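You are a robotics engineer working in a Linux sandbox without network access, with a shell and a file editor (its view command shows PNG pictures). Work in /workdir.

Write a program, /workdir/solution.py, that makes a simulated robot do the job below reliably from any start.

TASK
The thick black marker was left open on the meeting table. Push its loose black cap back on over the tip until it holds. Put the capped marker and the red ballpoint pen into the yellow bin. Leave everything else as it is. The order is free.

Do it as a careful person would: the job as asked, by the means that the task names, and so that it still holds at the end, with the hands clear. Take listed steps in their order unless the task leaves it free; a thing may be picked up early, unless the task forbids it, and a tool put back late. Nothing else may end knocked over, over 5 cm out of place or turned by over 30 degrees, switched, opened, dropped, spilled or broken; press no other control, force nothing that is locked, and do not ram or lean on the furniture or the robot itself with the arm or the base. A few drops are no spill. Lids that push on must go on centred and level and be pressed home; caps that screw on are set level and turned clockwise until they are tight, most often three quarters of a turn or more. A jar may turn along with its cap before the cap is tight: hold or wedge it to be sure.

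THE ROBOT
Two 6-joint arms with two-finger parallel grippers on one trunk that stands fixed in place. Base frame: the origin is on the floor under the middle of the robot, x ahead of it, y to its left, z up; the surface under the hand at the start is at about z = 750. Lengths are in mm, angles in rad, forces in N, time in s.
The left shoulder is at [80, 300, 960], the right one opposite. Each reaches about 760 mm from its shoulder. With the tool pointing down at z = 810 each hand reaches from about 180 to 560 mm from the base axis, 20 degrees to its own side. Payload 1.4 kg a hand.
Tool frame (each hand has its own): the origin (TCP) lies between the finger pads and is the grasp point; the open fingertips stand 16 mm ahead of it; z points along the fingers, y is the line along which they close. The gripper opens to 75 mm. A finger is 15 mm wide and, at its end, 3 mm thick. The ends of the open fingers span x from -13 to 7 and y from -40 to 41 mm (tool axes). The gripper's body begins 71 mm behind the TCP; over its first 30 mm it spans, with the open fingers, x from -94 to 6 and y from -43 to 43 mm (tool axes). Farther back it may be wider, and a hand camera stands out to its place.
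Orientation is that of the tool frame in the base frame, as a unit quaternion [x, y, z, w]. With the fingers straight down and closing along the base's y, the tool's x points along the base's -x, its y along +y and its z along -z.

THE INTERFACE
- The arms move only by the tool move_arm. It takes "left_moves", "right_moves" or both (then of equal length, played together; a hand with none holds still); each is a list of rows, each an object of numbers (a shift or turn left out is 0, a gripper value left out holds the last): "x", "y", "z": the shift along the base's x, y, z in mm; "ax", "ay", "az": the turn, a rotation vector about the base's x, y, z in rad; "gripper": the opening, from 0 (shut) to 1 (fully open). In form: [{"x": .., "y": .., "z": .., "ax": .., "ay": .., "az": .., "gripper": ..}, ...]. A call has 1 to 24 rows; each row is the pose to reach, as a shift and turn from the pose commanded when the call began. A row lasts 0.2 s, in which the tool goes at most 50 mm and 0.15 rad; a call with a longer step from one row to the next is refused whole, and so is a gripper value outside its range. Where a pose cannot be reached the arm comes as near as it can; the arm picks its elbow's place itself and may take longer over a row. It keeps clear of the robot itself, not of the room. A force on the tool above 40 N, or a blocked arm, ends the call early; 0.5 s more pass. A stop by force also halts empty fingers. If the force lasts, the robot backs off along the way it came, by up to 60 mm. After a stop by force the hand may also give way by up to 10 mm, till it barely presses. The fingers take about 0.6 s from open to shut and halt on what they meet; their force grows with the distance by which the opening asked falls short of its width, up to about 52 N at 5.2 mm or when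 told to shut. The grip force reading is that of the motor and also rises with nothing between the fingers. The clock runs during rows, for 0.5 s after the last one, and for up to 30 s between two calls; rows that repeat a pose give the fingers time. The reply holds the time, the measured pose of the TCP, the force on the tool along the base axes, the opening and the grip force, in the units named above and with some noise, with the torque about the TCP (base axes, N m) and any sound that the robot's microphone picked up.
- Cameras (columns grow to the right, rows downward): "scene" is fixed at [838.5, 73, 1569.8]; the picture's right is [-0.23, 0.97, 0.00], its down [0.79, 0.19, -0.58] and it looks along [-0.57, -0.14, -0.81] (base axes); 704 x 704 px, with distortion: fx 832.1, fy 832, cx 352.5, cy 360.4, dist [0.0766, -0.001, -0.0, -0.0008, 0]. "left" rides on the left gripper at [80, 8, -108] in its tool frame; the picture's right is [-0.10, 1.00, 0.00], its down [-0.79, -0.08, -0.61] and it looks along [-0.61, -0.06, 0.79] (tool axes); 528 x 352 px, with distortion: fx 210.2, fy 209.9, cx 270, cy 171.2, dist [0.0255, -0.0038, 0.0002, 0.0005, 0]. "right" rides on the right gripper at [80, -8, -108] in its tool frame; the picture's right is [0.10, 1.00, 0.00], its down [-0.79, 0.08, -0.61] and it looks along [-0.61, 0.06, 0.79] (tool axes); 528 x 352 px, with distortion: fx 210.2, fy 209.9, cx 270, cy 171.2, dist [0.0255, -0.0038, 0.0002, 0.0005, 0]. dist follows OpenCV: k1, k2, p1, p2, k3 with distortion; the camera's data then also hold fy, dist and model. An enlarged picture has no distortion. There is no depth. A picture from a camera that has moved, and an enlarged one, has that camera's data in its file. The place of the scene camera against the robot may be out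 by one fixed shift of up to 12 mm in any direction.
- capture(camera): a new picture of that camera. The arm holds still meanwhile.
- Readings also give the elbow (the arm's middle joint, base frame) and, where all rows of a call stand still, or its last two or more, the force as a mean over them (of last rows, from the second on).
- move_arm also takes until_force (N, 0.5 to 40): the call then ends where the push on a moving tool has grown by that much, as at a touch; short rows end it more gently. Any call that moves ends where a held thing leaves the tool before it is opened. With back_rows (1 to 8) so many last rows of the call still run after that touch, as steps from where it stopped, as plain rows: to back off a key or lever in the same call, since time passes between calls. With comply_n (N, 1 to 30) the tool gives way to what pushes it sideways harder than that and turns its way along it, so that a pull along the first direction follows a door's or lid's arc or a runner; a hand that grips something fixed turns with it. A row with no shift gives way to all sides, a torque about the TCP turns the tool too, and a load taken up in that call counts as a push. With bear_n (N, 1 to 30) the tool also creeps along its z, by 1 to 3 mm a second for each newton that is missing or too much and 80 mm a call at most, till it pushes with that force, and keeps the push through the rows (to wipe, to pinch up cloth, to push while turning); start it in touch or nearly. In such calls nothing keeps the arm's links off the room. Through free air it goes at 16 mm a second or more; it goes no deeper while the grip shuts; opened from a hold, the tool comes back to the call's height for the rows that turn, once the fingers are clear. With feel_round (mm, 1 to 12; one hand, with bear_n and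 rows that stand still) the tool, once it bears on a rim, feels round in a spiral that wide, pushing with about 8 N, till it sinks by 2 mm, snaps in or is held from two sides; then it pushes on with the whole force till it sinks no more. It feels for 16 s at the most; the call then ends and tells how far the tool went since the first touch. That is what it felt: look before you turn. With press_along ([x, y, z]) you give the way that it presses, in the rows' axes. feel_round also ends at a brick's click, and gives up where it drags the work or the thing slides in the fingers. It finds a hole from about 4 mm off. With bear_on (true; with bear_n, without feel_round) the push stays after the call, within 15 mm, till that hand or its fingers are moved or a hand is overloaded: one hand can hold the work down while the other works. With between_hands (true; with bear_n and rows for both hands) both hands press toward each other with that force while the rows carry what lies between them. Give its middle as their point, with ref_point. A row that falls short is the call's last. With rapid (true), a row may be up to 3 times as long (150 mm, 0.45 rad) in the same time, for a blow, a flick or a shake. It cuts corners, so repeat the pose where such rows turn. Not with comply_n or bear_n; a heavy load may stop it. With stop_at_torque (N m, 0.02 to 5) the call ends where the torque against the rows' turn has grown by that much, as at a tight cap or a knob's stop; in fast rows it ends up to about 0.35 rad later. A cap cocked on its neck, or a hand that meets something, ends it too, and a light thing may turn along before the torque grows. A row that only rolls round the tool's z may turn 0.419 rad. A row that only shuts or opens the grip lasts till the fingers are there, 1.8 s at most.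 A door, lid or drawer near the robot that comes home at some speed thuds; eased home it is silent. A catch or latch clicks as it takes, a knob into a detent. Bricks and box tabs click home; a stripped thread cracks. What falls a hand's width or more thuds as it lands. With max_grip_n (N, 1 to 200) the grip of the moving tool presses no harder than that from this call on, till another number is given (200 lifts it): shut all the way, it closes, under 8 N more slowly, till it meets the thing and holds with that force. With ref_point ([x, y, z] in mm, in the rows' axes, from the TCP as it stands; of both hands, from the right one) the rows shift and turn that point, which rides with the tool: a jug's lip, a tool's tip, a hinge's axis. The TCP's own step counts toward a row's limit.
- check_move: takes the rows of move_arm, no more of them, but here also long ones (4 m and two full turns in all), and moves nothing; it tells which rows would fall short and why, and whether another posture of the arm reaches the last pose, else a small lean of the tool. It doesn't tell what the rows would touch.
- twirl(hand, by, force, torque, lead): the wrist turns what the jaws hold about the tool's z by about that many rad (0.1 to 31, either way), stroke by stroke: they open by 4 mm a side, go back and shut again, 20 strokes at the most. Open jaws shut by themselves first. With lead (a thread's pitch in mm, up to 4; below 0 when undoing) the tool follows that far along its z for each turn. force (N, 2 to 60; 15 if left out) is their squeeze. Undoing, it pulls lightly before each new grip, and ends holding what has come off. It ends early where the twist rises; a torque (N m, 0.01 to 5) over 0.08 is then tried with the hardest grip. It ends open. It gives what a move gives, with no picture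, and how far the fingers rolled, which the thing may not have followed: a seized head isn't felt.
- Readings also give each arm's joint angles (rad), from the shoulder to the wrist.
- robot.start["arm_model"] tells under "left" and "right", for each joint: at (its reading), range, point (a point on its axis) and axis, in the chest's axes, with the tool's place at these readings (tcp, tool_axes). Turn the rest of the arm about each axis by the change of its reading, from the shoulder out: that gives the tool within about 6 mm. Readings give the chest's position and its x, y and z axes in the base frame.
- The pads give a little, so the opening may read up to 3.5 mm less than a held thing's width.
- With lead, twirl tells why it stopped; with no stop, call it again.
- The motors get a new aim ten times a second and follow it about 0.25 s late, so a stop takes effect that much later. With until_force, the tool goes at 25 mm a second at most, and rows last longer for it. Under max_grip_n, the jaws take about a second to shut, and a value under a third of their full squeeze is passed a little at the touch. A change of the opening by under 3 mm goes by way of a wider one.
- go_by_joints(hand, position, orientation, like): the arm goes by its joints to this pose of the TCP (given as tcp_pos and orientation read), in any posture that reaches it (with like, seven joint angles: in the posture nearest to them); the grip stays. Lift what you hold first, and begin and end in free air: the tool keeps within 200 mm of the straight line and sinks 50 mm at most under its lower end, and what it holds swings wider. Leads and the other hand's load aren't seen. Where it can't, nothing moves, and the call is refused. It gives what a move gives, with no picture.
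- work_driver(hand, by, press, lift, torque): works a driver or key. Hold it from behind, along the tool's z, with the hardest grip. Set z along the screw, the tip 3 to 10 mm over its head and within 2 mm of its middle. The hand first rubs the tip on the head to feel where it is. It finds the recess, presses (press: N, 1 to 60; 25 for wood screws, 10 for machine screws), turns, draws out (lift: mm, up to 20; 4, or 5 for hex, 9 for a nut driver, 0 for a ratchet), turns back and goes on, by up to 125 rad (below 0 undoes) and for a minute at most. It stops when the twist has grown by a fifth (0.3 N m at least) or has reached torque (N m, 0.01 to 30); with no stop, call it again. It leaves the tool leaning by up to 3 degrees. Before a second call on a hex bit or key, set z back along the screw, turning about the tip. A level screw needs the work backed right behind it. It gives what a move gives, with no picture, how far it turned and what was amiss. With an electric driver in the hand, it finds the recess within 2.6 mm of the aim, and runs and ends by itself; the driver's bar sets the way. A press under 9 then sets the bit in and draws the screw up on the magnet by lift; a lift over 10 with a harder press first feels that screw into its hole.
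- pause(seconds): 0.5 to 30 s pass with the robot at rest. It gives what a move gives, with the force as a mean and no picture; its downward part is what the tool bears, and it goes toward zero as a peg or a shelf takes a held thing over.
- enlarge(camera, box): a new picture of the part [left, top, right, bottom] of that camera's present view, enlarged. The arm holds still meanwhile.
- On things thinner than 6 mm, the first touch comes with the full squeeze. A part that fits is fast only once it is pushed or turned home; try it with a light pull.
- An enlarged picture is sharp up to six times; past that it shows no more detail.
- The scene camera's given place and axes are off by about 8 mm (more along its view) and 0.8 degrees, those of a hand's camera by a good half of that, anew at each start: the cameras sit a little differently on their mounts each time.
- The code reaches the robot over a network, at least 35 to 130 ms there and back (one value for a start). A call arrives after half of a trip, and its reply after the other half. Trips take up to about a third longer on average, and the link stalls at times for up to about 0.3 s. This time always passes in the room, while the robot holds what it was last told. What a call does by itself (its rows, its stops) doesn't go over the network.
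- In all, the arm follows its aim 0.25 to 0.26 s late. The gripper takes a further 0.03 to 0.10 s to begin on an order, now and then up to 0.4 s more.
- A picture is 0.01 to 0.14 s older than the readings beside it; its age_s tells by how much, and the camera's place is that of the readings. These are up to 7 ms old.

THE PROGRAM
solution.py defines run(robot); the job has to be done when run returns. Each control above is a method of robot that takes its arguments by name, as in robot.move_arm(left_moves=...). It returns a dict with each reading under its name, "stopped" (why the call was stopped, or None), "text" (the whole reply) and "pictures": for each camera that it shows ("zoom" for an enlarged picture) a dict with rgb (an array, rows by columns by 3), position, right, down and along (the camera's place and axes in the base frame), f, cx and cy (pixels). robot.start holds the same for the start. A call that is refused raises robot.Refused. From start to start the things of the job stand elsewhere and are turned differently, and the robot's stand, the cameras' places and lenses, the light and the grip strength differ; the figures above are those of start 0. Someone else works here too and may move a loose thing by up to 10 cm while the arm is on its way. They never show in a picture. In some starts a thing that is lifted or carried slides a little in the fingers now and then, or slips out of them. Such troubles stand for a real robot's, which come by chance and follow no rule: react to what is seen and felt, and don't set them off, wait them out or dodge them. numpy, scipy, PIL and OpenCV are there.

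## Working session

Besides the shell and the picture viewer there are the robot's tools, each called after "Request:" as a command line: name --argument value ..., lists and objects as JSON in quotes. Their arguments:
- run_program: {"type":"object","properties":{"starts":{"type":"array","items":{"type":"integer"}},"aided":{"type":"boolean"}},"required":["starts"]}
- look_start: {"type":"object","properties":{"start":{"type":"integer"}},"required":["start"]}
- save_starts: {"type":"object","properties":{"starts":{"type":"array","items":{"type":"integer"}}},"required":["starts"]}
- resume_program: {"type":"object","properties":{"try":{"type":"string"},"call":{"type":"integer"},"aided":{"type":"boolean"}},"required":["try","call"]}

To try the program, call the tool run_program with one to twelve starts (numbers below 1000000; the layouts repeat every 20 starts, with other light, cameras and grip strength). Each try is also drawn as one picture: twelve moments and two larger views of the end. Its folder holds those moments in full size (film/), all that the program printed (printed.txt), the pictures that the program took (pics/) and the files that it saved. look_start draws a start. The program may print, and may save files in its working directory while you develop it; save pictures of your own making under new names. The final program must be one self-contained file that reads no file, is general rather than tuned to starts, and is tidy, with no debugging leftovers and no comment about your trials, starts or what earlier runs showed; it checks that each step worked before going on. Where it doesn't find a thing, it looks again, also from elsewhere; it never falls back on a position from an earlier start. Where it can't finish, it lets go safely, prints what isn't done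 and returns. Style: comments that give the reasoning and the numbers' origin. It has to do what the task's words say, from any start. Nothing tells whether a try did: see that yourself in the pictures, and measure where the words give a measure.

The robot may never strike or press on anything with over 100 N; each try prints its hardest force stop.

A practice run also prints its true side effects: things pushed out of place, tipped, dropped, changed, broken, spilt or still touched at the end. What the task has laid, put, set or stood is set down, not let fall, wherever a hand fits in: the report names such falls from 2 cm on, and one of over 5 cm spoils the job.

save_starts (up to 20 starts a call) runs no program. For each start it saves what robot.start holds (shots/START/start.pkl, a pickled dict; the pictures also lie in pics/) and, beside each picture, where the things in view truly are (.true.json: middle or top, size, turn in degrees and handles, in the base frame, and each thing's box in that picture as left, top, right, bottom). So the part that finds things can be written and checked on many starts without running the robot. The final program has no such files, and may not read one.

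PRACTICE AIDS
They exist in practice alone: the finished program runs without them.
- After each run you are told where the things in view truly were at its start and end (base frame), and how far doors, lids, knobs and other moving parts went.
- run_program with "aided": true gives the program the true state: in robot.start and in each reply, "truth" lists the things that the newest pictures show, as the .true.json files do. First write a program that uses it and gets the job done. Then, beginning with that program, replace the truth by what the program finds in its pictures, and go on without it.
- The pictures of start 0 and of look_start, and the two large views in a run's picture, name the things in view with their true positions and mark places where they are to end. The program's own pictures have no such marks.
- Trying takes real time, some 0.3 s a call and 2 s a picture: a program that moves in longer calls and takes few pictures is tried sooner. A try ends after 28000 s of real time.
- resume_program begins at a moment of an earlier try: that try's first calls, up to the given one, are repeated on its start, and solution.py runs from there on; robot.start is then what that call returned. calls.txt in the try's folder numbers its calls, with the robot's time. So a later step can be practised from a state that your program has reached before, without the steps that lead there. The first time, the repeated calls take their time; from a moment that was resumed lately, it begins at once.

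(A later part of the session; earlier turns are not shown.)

```bash
cd /workdir && wc -l src/*.py && cat dev/build.sh && cat /tmp/ed.py && cat src/10_geometry.py src/20_shapes.py
```

```text
  133 src/10_geometry.py
   85 src/20_shapes.py
  266 src/30_vision.py
  167 src/35_search.py
  112 src/40_arms.py
  279 src/50_rig.py
  217 src/60_plans.py
  163 src/70_join.py
  367 src/80_job.py
 1789 total
cd /workdir; cat src/*.py > dev/sol.py
if [ "$1" = dev ]; then cat dev/sol.py dev/hooks.py $2 > solution.py; fi
if [ "$1" = final ]; then cp dev/sol.py solution.py; fi
import sys
def ed(path, old, new):
    p='/workdir/src/'+path; s=open(p).read()
    assert s.count(old)==1, (path, s.count(old), old[:60])
    open(p,'w').write(s.replace(old,new))
import collections
import itertools

import cv2
import numpy as np
from scipy.spatial.distance import cdist
from scipy.spatial.transform import Rotation

X, Y, Z = np.eye(3)
rad = np.radians
TABLE = 750.0  # height of the table top, as given


# ---------------------------------------------------------------- geometry

def unit(v):
    v = np.asarray(v, float)
    return v / np.maximum(np.linalg.norm(v, axis=-1, keepdims=True), 1e-9)


def turn(w):
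    """The rotation matrix of a rotation vector, or a stack of them."""
    w = np.asarray(w, float)
    if w.ndim == 1:
        return cv2.Rodrigues(w.reshape(3, 1))[0]
    return Rotation.from_rotvec(w.reshape(-1, 3)).as_matrix().reshape(w.shape + (3,))


def turn_about(axis, angle):
    return turn(np.asarray(angle, float)[..., None] * axis)


def rotate(R, v):
    return (R @ np.asarray(v, float)[..., None])[..., 0]


def turn_vector(R):
    return Rotation.from_matrix(R).as_rotvec()


def turn_onto(a, b):
    """The smallest rotation that takes direction a onto direction b."""
    return turn(unit(np.cross(a, b)) * np.arctan2(np.linalg.norm(np.cross(a, b)), np.dot(a, b)))


def level(heading):
    return np.stack([np.cos(heading), np.sin(heading), 0.0 * heading], -1)


def heading_of(v):
    return np.arctan2(v[..., 1], v[..., 0])


def wrap(angle):
    return (angle + np.pi) % (2 * np.pi) - np.pi


def across(v, axis):
    """The part of v that is square to the unit vector axis."""
    return v - axis * np.dot(v, axis)


def lattice(*axes):
    return np.array(list(itertools.product(*axes)), float)


def box(xs, ys, zs):
    return lattice(xs, ys, zs)


def span(half, step):
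    n = int(round(half / step))
    return np.arange(-n, n + 1) * step


class Pose:
    """A rigid placement, or a stack of them. Calling it maps points; a * b chains two."""

    def __init__(self, p=(0, 0, 0), R=None):
        self.p = np.array(p, float)
        self.R = np.eye(3) if R is None else np.array(R, float)
        if self.p.ndim > 1 or self.R.ndim > 2:
            stack = np.broadcast_shapes(self.p.shape[:-1], self.R.shape[:-2])
            self.p, self.R = np.broadcast_to(self.p, stack + (3,)), np.broadcast_to(self.R, stack + (3, 3))

    def __call__(self, points):
        points = np.asarray(points, float)
        return points @ self.R.swapaxes(-1, -2) + (self.p[..., None, :] if points.ndim > 1 else self.p)

    def __mul__(self, other):
        return Pose(self.p + rotate(self.R, other.p), self.R @ other.R)

    def __getitem__(self, index):
        return Pose(self.p[index], self.R[index])

    def inverse(self):
        back = self.R.swapaxes(-1, -2)
        return Pose(-rotate(back, self.p), back)

    def shifted(self, d):
        return Pose(self.p + d, self.R)

    def turned(self, R, about):
        return Pose(about + rotate(R, self.p - about), R @ self.R)

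    def toward(self, other, share):
        w = turn_vector(other.R @ self.R.T)
        return Pose(self.p + share * (other.p - self.p), turn(share * w) @ self.R)

    def off(self, other):
        """Distance (mm) and angle (rad) to another pose."""
        return np.linalg.norm(other.p - self.p), np.linalg.norm(turn_vector(other.R @ self.R.T))

    @property
    def axis(self):
        """Pens, marker and cap have their length along their own x."""
        return self.R[..., 0]


def pose_along(p, axis, side):
    """A pose with its x along axis and its y as near to side as can be."""
    x = unit(axis)
    y = unit(across(np.asarray(side, float), x))
    return Pose(p, np.column_stack([x, y, np.cross(x, y)]))


def stack(poses):
    return Pose([pose.p for pose in poses], [pose.R for pose in poses])


def angle_about(axis, a, b):
    """The angle from a to b, seen along axis."""
    return np.arctan2(np.cross(a, b) @ axis, (a * b).sum(-1) - (a @ axis) * (b @ axis))


# ---------------------------------------------------------------- shapes
# Sizes (mm) are measured in enlarged pictures. Each shape is a list of convex parts.

def lathe(*profile):
    """The corners of a round convex part along x, from (x, radius) pairs."""
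    a = np.arange(24) * np.pi / 12
    return np.vstack([np.column_stack([np.full(24, x), r * np.cos(a), r * np.sin(a)]) for x, r in profile])


def slab(ys, *profile):
    """The corners of a flat convex part between two values of y, from (x, z) pairs."""
    return np.array([[x, y, z] for y in ys for x, z in profile], float)


class Shape:
    def __init__(self, colour, parts, blank=(), rings=(), ends=(0, 0), radius=0.0):
        self.colour = colour  # what sets it off from the table
        self.parts = list(parts)
        self.blank = list(blank)  # parts whose own outline cannot be relied on
        self.rings = rings  # (x, way to the bright side) of the label's borders
        self.ends, self.radius = ends, radius


# Marker: x runs from the butt (-68) to the nib (68); the barrel ends in a shoulder at x = 33.
SHOULDER, NIB = 33.0, 68.0
BARREL = [lathe((-68, 7.0), (-67, 7.7), (-50.5, 7.7)), lathe((-5.9, 8.4), (SHOULDER, 8.4))]
LABEL = dict(blank=[lathe((-50.5, 8.4), (-5.9, 8.4))], rings=((-48.8, 1), (-5.9, -1)))
POINT = [lathe((SHOULDER, 6.6), (47.5, 6.6), (56, 3.7)), lathe((56, 3.7), (60, 3.3)),
         lathe((60, 2.4), (63.5, 2.4), (NIB, 1.0))]
MARKER = Shape("black", BARREL + POINT, ends=(-68, NIB), radius=8.4, **LABEL)
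MARKER_FRONT = Shape("black", BARREL[1:] + POINT, LABEL["blank"], ends=(0, NIB), radius=8.4)
# Cap: x runs from the closed end (-21) to the mouth (21).
MOUTH = 21.0
CAP_BODY = lathe((-21, 7.6), (-19, 8.5), (-16, 9), (MOUTH, 9))
CAP = Shape("black", [CAP_BODY], ends=(-21, MOUTH), radius=9.0)
# Lying, it rolls till its thin clip meets the table on one side or the other.
CLIP = slab((8, 12), (-17, -8), (14, -8), (14, -3), (-17, -3))
LYING_CAPS = [CAP] + [Shape("black", [CAP_BODY, CLIP * [1, side, 1]], ends=CAP.ends, radius=9.0) for side in (-1, 1)]
# Standing, it often mirrors the lamp in its flat top, and then the dark part ends at that disc.
SHINY_CAP = Shape("black", [lathe((-19.5, 8.5), (-16, 9), (MOUTH, 9))], blank=[lathe((-21.5, 9.3), (-19, 9.3))],
                  rings=((-20.3, -1),), ends=CAP.ends, radius=9.0)
# Seated, the cap's mouth rests on the shoulder.
CAPPED = Shape("black", BARREL + [CAP_BODY * [-1, 1, 1] + (SHOULDER + MOUTH) * X],
               ends=(-68, SHOULDER + 2 * MOUTH), radius=8.4, **LABEL)
# Pen: x runs from the button to the tip.
PEN = Shape("red", [lathe((-65, 4.6), (13, 5.0), (47, 5.2), (65, 1.8)), lathe((-74, 2.8), (-65, 2.8))],
            ends=(-74, 65), radius=5.0)
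# Bin: x runs toward its low front, z up from the table.
BIN_FLOOR = 6.0
BIN_SIDE = [slab((73, 76), (-101, 49), (-101, 95), (81, 95), (112, 49)),  # a wall and the two runs of its rim
            slab((73, 80), (-102, 95), (-102, 110), (79, 110), (81, 95)),
            slab((73, 80), (81, 95), (79, 110), (113, 60), (113, 49))]
BIN = Shape("yellow", [
    np.vstack([box((-101, 90), (-74, 74), (0,)), box((-101, 112), (-76, 76), (49,))]),  # up to the front's height
    box((109, 113), (-80, 80), (49, 60)), slab((-52, 52), (98, 25), (108, 25), (119, 45), (109, 45)),  # lip and label
    box((-101, -98), (-76, 76), (49, 110)),  # the back wall, then the hook on it
    box((-118, -101), (-77, 77), (107, 110)), box((-119, -101), (-67, 67), (93, 110)),
] + [part * [1, side, 1] for part in BIN_SIDE for side in (-1, 1)])
# What may hide its floor: the walls, each with the way that its outside faces.
BIN_WALLS = [(-X, box((-107, -101), (-80, 80), (0, 110))), (X, slab((-80, 80), (88, 0), (115, 47), (113, 60)))]
BIN_WALLS += [(side * Y, slab((74 * side, 80 * side), (-107, 0), (-107, 110), (79, 110), (113, 60), (90, 0)))
              for side in (-1, 1)]

# The hand, in tool axes. A finger's y is counted outward from its pad.
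FINGER_EDGE = np.array([[4.8, 16.1, -29.9], [5.1, 7.8, -10.4], [5.3, 3.0, 15.8], [5.9, 1.8, 16.0],
                        [4.5, 0, 16.9], [-8.1, 0, 15.8], [-31.8, 0, -18.6]])  # as its own camera sees it
FINGER = [np.vstack([FINGER_EDGE[1:6], [[-9, 3, 16], [5, 0, -10.4], [-26, 0, -10.4], [-26, 4, -10.4]]]),
          np.array([[5, 0, -10.4], [5.1, 7.8, -10.4], [-26, 0, -10.4], [-26, 4, -10.4], [5, 0, -71],
                    [5, 30, -60], [5, 30, -71], [-70, 0, -50], [-94, 0, -62], [-94, 12, -71]])]
PAD = np.array([-2.0, 0, 8])  # where the pads hold a lying thing
TIP_CORNERS = box((-9, 5), (0,), (16,))
PALM = [box((-94, 7), (-46, 46), (-92, -62)), box((-100, -12), (-34, 34), (-230, -92))]
CAMERA_AT = {"left": np.array([80, 8, -108.0]), "right": np.array([80, -8, -108.0])}
CAMERA_AXES = {"left": [[-0.0978, 0.9952, 0], [-0.7870, -0.0773, -0.6121], [-0.6092, -0.0599, 0.7908]],
               "right": [[0.0978, 0.9952, 0], [-0.7870, 0.0773, -0.6121], [-0.6092, 0.0599, 0.7908]]}


def finger_points(points, gap, side):
    return (points + Y * gap / 2) * [1, side, 1]


def hand_parts(gap):
    return [finger_points(part, gap, side) for part in FINGER for side in (-1, 1)] + PALM
```

```bash
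cd /workdir && cat src/30_vision.py src/35_search.py
```

```text
# ---------------------------------------------------------------- pictures

NEAR = 15.0  # a camera sees nothing nearer than this


def sample(image, uv):
    """Bilinear values of a picture at any array of pixel places."""
    flat = uv.reshape(-1, 2).astype(np.float32)
    flat = np.pad(flat, ((0, -len(flat) % 1024), (0, 0))).reshape(-1, 1024, 2)
    out = cv2.remap(image, flat, None, cv2.INTER_LINEAR, borderMode=cv2.BORDER_REPLICATE)
    count = uv.size // 2
    return out.reshape(flat.shape[0] * 1024, -1)[:count].reshape(uv.shape[:-1] + (-1,))


class View:
    """A picture with the pose of its camera, which may be off by about tilt rad round a pivot."""

    def __init__(self, picture, camera, pivot, tilt):
        self.rgb = np.asarray(picture["rgb"], np.float32)
        self.position, self.axes, self.pivot, self.tilt = camera.p, camera.R.T, pivot, tilt
        self.f = np.array([picture["f"], picture.get("fy", picture["f"])], float)
        self.centre = np.array([picture["cx"], picture["cy"]], float)
        self.k = np.array(picture.get("dist", (0, 0))[:2], float)
        self.free = np.ones(self.rgb.shape[:2], np.uint8)  # pixels that nothing known hides
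        self.free[[0, 1, -2, -1]] = self.free[:, [0, 1, -2, -1]] = 0
        self.layers = {}
        self.ground = TABLE  # the height of what the things in it lie on

    def depth(self, points):
        return (points - self.position) @ self.axes[2]

    def distort(self, xy):
        r2 = np.minimum((xy ** 2).sum(-1, keepdims=True), 3.0)  # the lens model ends outside the picture
        return self.centre + self.f * xy * (1 + self.k[0] * r2 + self.k[1] * r2 ** 2)

    def project(self, points):
        q = (np.asarray(points, float) - self.position) @ self.axes.T
        return self.distort(q[..., :2] / np.maximum(q[..., 2:], NEAR))

    def rays(self, uv):
        xy = seen = (np.asarray(uv, float) - self.centre) / self.f
        for _ in range(5):
            r2 = (xy ** 2).sum(-1, keepdims=True)
            xy = seen / (1 + self.k[0] * r2 + self.k[1] * r2 ** 2)
        return unit(xy @ self.axes[:2] + self.axes[2])

    def on_plane(self, uv, z):
        d = self.rays(uv)
        return self.position + d * (z - self.position[2]) / np.minimum(d[..., 2:], -1e-3)

    def scale(self, point):
        """Pixels per mm at a point."""
        return self.f[0] / max(self.depth(point), 30.0)

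    def frame(self, points, margin):
        """A box of the picture's own shape round these points and margin mm more, or None if it gains little."""
        size = np.array(self.free.shape[::-1])
        uv = np.clip(self.project(points), 0, size)
        share = max((np.ptp(uv, axis=0) + 2 * margin * self.scale(points.mean(0))) / size)
        half = size * max(share, 1 / 5) / 2  # enlarging stays sharp up to six times
        middle = np.clip((uv.min(0) + uv.max(0)) / 2, half, size - half)
        return [int(v) for v in np.r_[middle - half, middle + half]] if share < 0.85 else None

    def hide(self, parts, margin):
        """Leave out the pixels that these convex parts cover, and margin mm round them."""
        for part in parts:
            q = (part - self.position) @ self.axes.T
            q = (q[:, None] + margin * box((-1, 1), (-1, 1), (0,))).reshape(-1, 3)
            a, b = q[q[:, 2] > NEAR, None], q[q[:, 2] <= NEAR]  # cut off what lies behind the camera
            q = np.vstack([a[:, 0], (a + (b - a) * (a[..., 2:] - NEAR) / (a - b)[..., 2:]).reshape(-1, 3)])
            if len(q):
                uv = np.rint(self.distort(q[:, :2] / q[:, 2:])).astype(np.int32)
                cv2.fillConvexPoly(self.free, cv2.convexHull(uv), 0)

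    def hide_balls(self, centres, radii):
        for centre, radius, uv in zip(centres, radii, self.project(centres)):
            if self.depth(centre) > radius:
                cv2.circle(self.free, tuple(int(v) for v in uv), int(radius * self.scale(centre)), 0, -1)

    def shows(self, uv):
        h, w = self.free.shape
        return self.free[np.clip(np.rint(uv[..., 1]), 0, h - 1).astype(int),
                         np.clip(np.rint(uv[..., 0]), 0, w - 1).astype(int)] > 0

    def layer(self, colour, blur):
        """Ratios and logarithms of the colours, which the light changes little."""
        key = colour, max(0.5, round(blur * 2) / 2)
        if key not in self.layers:
            r, g, b = cv2.split(cv2.GaussianBlur(self.rgb, (0, 0), key[1]))
            if colour == "black":  # brightness, and two hues for where the black plastic shines
                image = cv2.merge([np.log(np.maximum(np.maximum(r, g), b) + 8),
                                   1.5 * np.log((g + 20) / (r + 20)), 0.7 * np.log((b + 20) / (g + 20))])
            elif colour == "red":
                image = np.maximum(2 * (r - g) / (r + g + b + 20), 0)
            else:
                image = np.maximum(3 * (np.minimum(r, 1.3 * g) - b) / (r + g + b + 20) - 0.3, 0)
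            self.layers[key] = image
        return self.layers[key]

    def contrast(self, colour, inside, outside, blur):
        """How much the pairs of pixels look like a thing of that colour before something else."""
        image = self.layer(colour, blur)
        d = sample(image, outside) - sample(image, inside)
        if colour != "black":
            return np.maximum(-d[..., 0], 0)
        brighter = np.maximum(d[..., 0], -0.25 * d[..., 0])
        return np.sqrt(brighter ** 2 + d[..., 1] ** 2 + d[..., 2] ** 2)

    def edge(self, colour, uv, normal, reach):
        return self.contrast(colour, uv - reach * normal, uv + reach * normal, reach / 1.5)


def outline(view, shape, pose, spacing):
    """Points (own axes) about spacing mm apart on a shape's outline, and their outward normals in the picture."""
    parts = shape.parts + shape.blank
    pixels = [view.project(pose(part)) for part in parts]
    hulls = [cv2.convexHull(uv.astype(np.float32), returnPoints=False).ravel() for uv in pixels]
    sides = []
    for uv, hull in zip(pixels, hulls):
        d = np.roll(uv[hull], -1, axis=0) - uv[hull]
        sides.append((uv[hull], unit(np.column_stack([d[:, 1], -d[:, 0]])), np.linalg.norm(d, axis=1)))
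    step = spacing * view.scale(pose.p)
    # Only its ends tell where along itself a slender thing lies, so they get more points.
    lengthwise = unit(np.diff(view.project(pose([-X, X])), axis=0)[0])
    stress = np.ptp(shape.ends) / (4 * shape.radius) if shape.radius else 0.0
    points, normals = [], []
    for i, part in enumerate(shape.parts):
        corners, (_, normal, length) = part[hulls[i]], sides[i]
        length = length * (1 + stress * (normal @ lengthwise) ** 4)
        run = np.r_[0, np.cumsum(length)]
        at = np.arange(step / 2, run[-1], max(step, run[-1] / 400))
        k = np.minimum(np.searchsorted(run, at) - 1, len(length) - 1)
        share = ((at - run[k]) / np.maximum(length[k], 1e-9))[:, None]
        P = corners[k] + share * (np.roll(corners, -1, axis=0)[k] - corners[k])
        probe = view.project(pose(P)) + 0.3 * step * normal[k]
        keep = view.depth(pose(P)) > 20
        for j, (start, n, _) in enumerate(sides):
            if j != i:
                keep &= (probe @ n.T - (start * n).sum(1)).max(1) > 0
        points.append(P[keep])
        normals.append(normal[k][keep])
    facing = pose.inverse()(view.position)
    for x, way in shape.rings:
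        a = np.arctan2(facing[2], facing[1]) + span(0.7, spacing / shape.radius / 2)
        P = np.column_stack([np.full(len(a), x), shape.radius * np.cos(a), shape.radius * np.sin(a)])
        points.append(P)
        normals.append(unit(view.project(pose(P + way * X)) - view.project(pose(P))))
    return np.vstack(points), np.vstack(normals)


class Fit:
    """A shape laid over a picture: score is the mean strength of its outline (0 to 1), seen the share in view."""

    def __init__(self, values, pose, score, seen):
        self.values, self.pose, self.score, self.seen = values, pose, score, seen


def best_fit(fits):
    return max(filter(None, fits), key=lambda found: found.score, default=None)


def fit(view, colour, trace, place, start, sigma, shifts, coarse, tries=3):
    """Find the values for which an outline lies best on the picture's edges.

    place(values) gives the pose and trace(pose) the outline; sigma tells how far each value may stray
    from start. The shifts from start are tried first, with edges blurred to coarse mm. The best few are
    then drawn to the nearest edges by least squares, searching ever closer round the outline.
    """
    start, sigma = np.array(start, float), np.array(sigma, float)
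    nudge = np.minimum(sigma, 1.0) * 1e-2
    scale = view.scale(place(start).p)
    fine = max(1.3, 0.12 * coarse * scale)

    def slopes(values, points):
        here = place(values)(points)
        return here, np.array([(place(values + d)(points) - here) / d.sum() for d in np.diag(nudge)])

    def rate(uv, normals, reach):
        shown = view.shows(uv)
        strength = np.tanh(view.edge(colour, uv, normals, reach) / 0.35) * shown
        return strength.sum(-1) / np.maximum(shown.sum(-1), 1), shown.mean(-1)

    points, normals = trace(place(start))
    if len(points) < 8:
        return None
    few = slice(None, None, max(1, len(points) // 90))
    here, slope = slopes(start, points[few])
    score, seen = rate(view.project(here + np.tensordot(shifts, slope, 1)), normals[few], max(1.3, coarse * scale))
    # What is hidden counts as a weak edge, so that a sliver in view cannot win.
    merit = score * seen + 0.3 * (1 - seen) - 0.01 * ((shifts / sigma) ** 2).sum(1)
    best, best_merit = None, -np.inf
    for _ in range(tries):
        top = merit.argmax()
        if merit[top] == -np.inf:
            break
        values = start + shifts[top]
        merit[np.abs(np.tensordot(shifts - shifts[top], slope[:, ::6], 1)).max((1, 2)) < 2.5 * coarse] = -np.inf
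        for search in np.array([1.5, 1.0, 0.7, 0.5, 0.35, 0.25]) * coarse * scale + 1.0:
            points, normals = trace(place(values))
            here, lean = slopes(values, points)
            uv = view.project(here)
            along = np.linspace(-search, search, 17)
            strength = view.edge(colour, uv[:, None] + along[:, None] * normals[:, None], normals[:, None],
                                 max(fine, search / 4))
            peak = np.clip((strength * np.exp(-0.35 * (along / search) ** 2)).argmax(1), 1, 15)
            a, b, c = (strength[np.arange(len(uv)), peak + d] for d in (-1, 0, 1))
            miss = along[peak] + np.clip((c - a) / np.maximum(4 * b - 2 * a - 2 * c, 1e-6), -1, 1) * search / 8
            trust = np.tanh(b / 0.35) ** 2 * view.shows(uv)
            J = ((view.project(here + lean * nudge[:, None, None]) - uv) * normals).sum(-1).T / nudge
            change = np.zeros(len(start))
            for _ in range(4):
                # Neighbouring points err alike, so each counts as if it were some pixels unsure.
                weight = trust / (1 + ((miss - J @ change) / (0.35 * search)) ** 2) ** 2 / (1.5 * fine) ** 2
                change = np.linalg.solve((J.T * weight) @ J + np.diag(sigma ** -2),
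                                         J.T @ (weight * miss) - (values - start) / sigma ** 2)
            values = values + change
        pose = place(values)
        points, normals = trace(pose)
        # Shiny plastic mirrors the table along its rim, so the verdict looks some way to either side.
        score, seen = rate(view.project(pose(points)), normals, max(1.5 * fine, 0.8 * scale))
        total = score * seen + 0.3 * (1 - seen) - 0.01 * (((values - start) / sigma) ** 2).sum()
        if total > best_merit:
            best, best_merit = Fit(values, pose, float(score), float(seen)), total
    return best


def fit_camera_shift(view, gap):
    """How far the fingers lie from where a hand's camera (view in tool axes) expects them."""
    points, ahead = [], []
    for side in (-1, 1):
        corners = finger_points(FINGER_EDGE, gap, side)[::side]
        for a, b in zip(corners[:-1], corners[1:]):
            for share in np.linspace(0.1, 0.9, 8):
                points.append(a + share * (b - a))
                ahead.append(points[-1] + 0.01 * (b - a))
    points, ahead = np.array(points), np.array(ahead)

    def trace(pose):
        d = view.project(pose(ahead)) - view.project(pose(points))
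        return points, unit(np.column_stack([-d[:, 1], d[:, 0]]))

    # The mounts are given as off by about 4.5 mm; the search spans more than twice that.
    shifts = lattice(span(10, 1), span(10, 1), span(12, 3)) @ view.axes
    return fit(view, "black", trace, Pose, np.zeros(3), [6, 6, 6], shifts, 1.2)


def fit_in_air(view, shape, guess, side, pivot, slack, coarse):
    """Fit a round thing near its guessed pose.

    slack holds how far it may be off: in mm along itself, toward side and square to both, then in rad
    about side and about that third direction. The turns go round pivot.
    """
    frame = pose_along(pivot, guess.axis, side).R

    def place(v):
        return guess.turned(turn(frame @ (0, v[3], v[4])), pivot).shifted(frame @ v[:3])

    # Only what moves the outline much in the picture needs to be searched.
    reach = np.abs(np.array(shape.ends) - (pivot - guess.p) @ guess.axis).max()
    sight = unit(pivot - view.position) @ frame
    shown = np.sqrt(1 - sight[[0, 1, 2, 2, 1]] ** 2) * [1, 1, 1, reach / 2, reach / 2]
    shifts = lattice(*[span(half, coarse / max(share, 0.1)) for half, share in zip(slack, shown)])
    return fit(view, shape.colour, lambda pose: outline(view, shape, pose, 1.0), place, np.zeros(5),
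               np.maximum(slack, [1.5, 1.5, 1.5, 0.03, 0.03]), shifts, coarse)


# ---------------------------------------------------------------- finding things on the table

UPRIGHT = pose_along((0, 0, 0), -Z, X).R  # the cap on its mouth
WORK_AREA = (150, 700), (-520, 520)  # x and y within which an arm can pick a thing up


def resting(shape, x, y, heading, standing=False, ground=TABLE):
    """The pose of a shape that lies, or stands, on the table."""
    height = ground + (MOUTH if standing else shape.radius)
    return Pose(np.stack(np.broadcast_arrays(x, y, height), -1),
                turn_about(Z, heading) @ (UPRIGHT if standing else np.eye(3)))


def is_standing(pose):
    return abs(pose.axis[2]) > 0.7


def fit_on_table(view, shape, guess, slack, swing, coarse, tries=3, tilt=(0, 0)):
    """Fit a shape near its guessed pose, within slack mm and swing rad. The result's pose is the level one.

    tilt is the camera's tilt against its reading, if an earlier fit has shown it.
    """
    def level_pose(v):
        return Pose(guess.p + v[:3], turn(v[3] * Z) @ guess.R)

    def place(v):  # to a camera that is tilted against its reading, the table seems tilted
        return level_pose(v).turned(turn((v[4], v[5], 0)), view.pivot)

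    reach = max(abs(shape.ends[0]), 20) if shape.radius else 120
    # From close by, a long thing's length in the picture depends much on the hand's height.
    heights = span(8, 4) if view.position[2] - TABLE < 200 and reach > 30 else [0]
    shifts = lattice(span(slack, coarse), span(slack, coarse), heights, span(swing, 1.5 * coarse / reach), [0], [0])
    # A hand's height reads up to 7 mm off.
    sigma = [2 * slack, 2 * slack, 4, max(2 * swing, 1e-3), view.tilt, view.tilt]
    looks = [shape] if shape is not CAP else [CAP, SHINY_CAP] if is_standing(guess) else LYING_CAPS
    found = best_fit(fit(view, shape.colour, lambda pose: outline(view, look, pose, reach / 40 + 0.5), place,
                         np.r_[0, 0, 0, 0, tilt], sigma, shifts, coarse, tries) for look in looks)
    if found:
        found.seeming, found.pose, found.tilt = found.pose, level_pose(found.values), found.values[4:]
    return found


def right_colour(view, shape, found):
    """A shadow or the red pen can have a black thing's outline, but not its colour."""
    if shape is PEN:
        return True
    body = view.project(found.seeming(lattice(np.linspace(*shape.ends, 16)[1:-1], span(4, 4), span(4, 4))))
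    body = body[view.shows(body)]
    if len(body) == 0 or sample(view.layer("red", 1.0), body).mean() > 0.25:
        return False
    # The darkest third of the cap is at least three times darker than the table; twice is asked for.
    brightness = view.layer("black", 1.0)
    darker = np.median(brightness[view.free > 0, 0]) - np.percentile(sample(brightness, body)[:, 0], 33)
    return shape is not CAP or darker > np.log(2.1)


def rod_merits(view, shape, poses):
    """A quick test of many poses of a round thing: does it stand out along both sides and at both ends?"""
    sight = unit(poses.p - view.position)
    side = unit(np.cross(poses.axis, sight))[:, None]
    ahead = np.cross(sight[:, None], side)  # the way its axis runs in the picture
    cos = np.abs((poses.axis * sight).sum(-1))[:, None, None]
    low, high = shape.ends
    stations = np.r_[-59, np.linspace(2, high - 22, 5)] if shape.rings else np.linspace(low + 6, high - 6, 6)
    blur = 1.3 * view.scale(np.median(poses.p, 0))

    def test(inside, *outsides):
        inside, outsides = view.project(inside), [view.project(o) for o in outsides]
        strength = np.min([view.contrast(shape.colour, inside, o, blur) for o in outsides], 0)
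        shown = np.all([view.shows(uv) for uv in [inside] + outsides], 0)
        return np.where(shown, np.tanh(strength / 0.4), 0.3).mean(1)

    middle = poses(stations[:, None] * X)
    merit = test(middle, middle + side * (shape.radius + 5), middle - side * (shape.radius + 5))
    beyond = ahead * np.sign((ahead[:, 0] * poses.axis).sum(-1))[:, None, None] * (6 + shape.radius * cos)
    ends = test(poses([(low + 5) * X, (high - 7) * X]), poses([low * X, high * X]) + beyond * [[-1], [1]])
    if shape.rings:  # the white label between the black parts
        return 0.45 * merit + 0.2 * ends + 0.35 * test(poses([-59 * X, 3 * X]), poses([-42 * X, -12 * X]),
                                                       poses([-34 * X, -22 * X]))
    return 0.6 * merit + 0.4 * ends


def spot(view, shape, near=None):
    """All that looks like this shape on the table (within near = (place, mm), if given), the best first."""
    image = view.layer(shape.colour, 1.0)
    image = -image[..., 0] if shape.colour == "black" else image
    size = int(30 * view.f[0] / (view.position[2] - TABLE)) | 1  # only what is narrower than this is of interest
    image = cv2.morphologyEx(image, cv2.MORPH_TOPHAT, np.ones((size, size), np.uint8))
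    pixels = np.argwhere((image > 0.3) & (view.free > 0))[:, ::-1]
    guesses = []
    for standing in (False, True) if shape is CAP else (False,):
        height = resting(shape, 0, 0, 0, standing, view.ground).p[2]
        seeds = np.unique(np.rint(view.on_plane(pixels, height)[:, :2] / 3.5) * 3.5, axis=0)
        seeds = seeds[np.all([(seeds[:, i] > lo) & (seeds[:, i] < hi) for i, (lo, hi) in enumerate(WORK_AREA)], 0)]
        if near is not None:
            seeds = seeds[np.linalg.norm(seeds - near[0][:2], axis=1) < near[1]]
        if not len(seeds):
            continue
        seeds = seeds[::len(seeds) // 4000 + 1]
        headings = [0.0] if standing else np.arange(12) * np.pi / 12 if shape is CAP else np.arange(60) * np.pi / 30
        # A seed on the marker is taken as the middle of its black barrel.
        tried = [resting(shape, *seeds.T, h, standing, view.ground) * Pose(-15 * X * bool(shape.rings))
                 for h in headings]
        merits = np.array([rod_merits(view, shape, poses) for poses in tried])
        for _ in range(3):
            h, k = np.unravel_index(merits.argmax(), merits.shape)
            if merits[h, k] < 0.5:
                break
            guesses.append((merits[h, k], tried[h][k]))
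            merits[:, np.linalg.norm(seeds - seeds[k], axis=1) < 0.6 * shape.ends[1] + 10] = 0
    found = []
    for merit, guess in guesses:
        coarse = max(2.0, 1.3 / view.scale(guess.p))
        swing = 0 if is_standing(guess) else 0.25 if shape is CAP else 0.06
        result = fit_on_table(view, shape, guess, 12 if swing < 0.2 else 6, swing, coarse, 1)
        if result and result.seen > 0.45 and right_colour(view, shape, result):
            result.score = (result.score + merit) / 2
            found.append(result)
    return sorted(found, key=lambda result: -result.score)


def spot_bin(view):
    """The bin: first the pose whose shadow best covers the yellow patch, then its outline."""
    yellow = ((view.layer("yellow", 1.0) > 0.35) & (view.free > 0)).astype(np.uint8)
    yellow = cv2.morphologyEx(yellow, cv2.MORPH_OPEN, np.ones((7, 7), np.uint8))  # pencils are too thin
    pixels = np.argwhere(yellow)[::7, ::-1]
    if len(pixels) < 200:
        return None
    middle = np.median(view.on_plane(pixels, TABLE + 55), 0)
    patch, free = yellow[::4, ::4] > 0, view.free[::4, ::4] > 0
    corners = np.vstack(BIN.parts)

    def overlaps(places):
        out = []
        for uv in view.project(resting(BIN, *places.T)(corners)) / 4:
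            shadow = np.zeros(patch.shape, np.uint8)
            cv2.fillConvexPoly(shadow, cv2.convexHull(np.rint(np.clip(uv, -2000, 2000)).astype(np.int32)), 1)
            shadow = (shadow > 0) & free
            out.append((shadow & patch).sum() / (shadow | patch).sum())
        return np.array(out)

    places = lattice(middle[0] + span(75, 25), middle[1] + span(75, 25), np.arange(24) * np.pi / 12)
    first = places[overlaps(places).argmax()]
    best = None
    for quarter in range(4):  # turned by a quarter or a half, the bin looks much the same
        place = first + [0, 0, quarter * np.pi / 2]
        for step in (12, 5):
            places = place + lattice(span(2 * step, step), span(2 * step, step), span(step / 60, step / 120))
            place = places[overlaps(places).argmax()]
        found = fit_on_table(view, BIN, resting(BIN, *place), 10, 0.05, 5.0, 1)
        if found and found.seen > 0.25 and (best is None or found.score > best.score):
            best = found
    return best


def spot_clutter(view):
    """Places on the table where something small lies: what differs from the median of its surroundings."""
    size = int(40 * view.f[0] / (view.position[2] - TABLE)) | 1
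    picture = cv2.GaussianBlur(view.rgb, (0, 0), 1.0)
    ground = cv2.medianBlur(picture.astype(np.uint8), size).astype(np.float32)
    odd = np.abs(np.log((picture + 10) / (ground + 10))).max(2) > 0.4
    yellow = cv2.morphologyEx((view.layer("yellow", 1.0) > 0.2).astype(np.uint8), cv2.MORPH_OPEN, np.ones((7, 7)))
    pixels = np.argwhere(odd & (view.free > 0) & (cv2.dilate(yellow, np.ones((11, 11))) == 0))[:, ::-1]
    places = np.unique(np.rint(view.on_plane(pixels, TABLE + 4) / 10) * 10, axis=0)
    return places[np.all([(places[:, i] > lo) & (places[:, i] < hi) for i, (lo, hi) in enumerate(WORK_AREA)], 0)]
```

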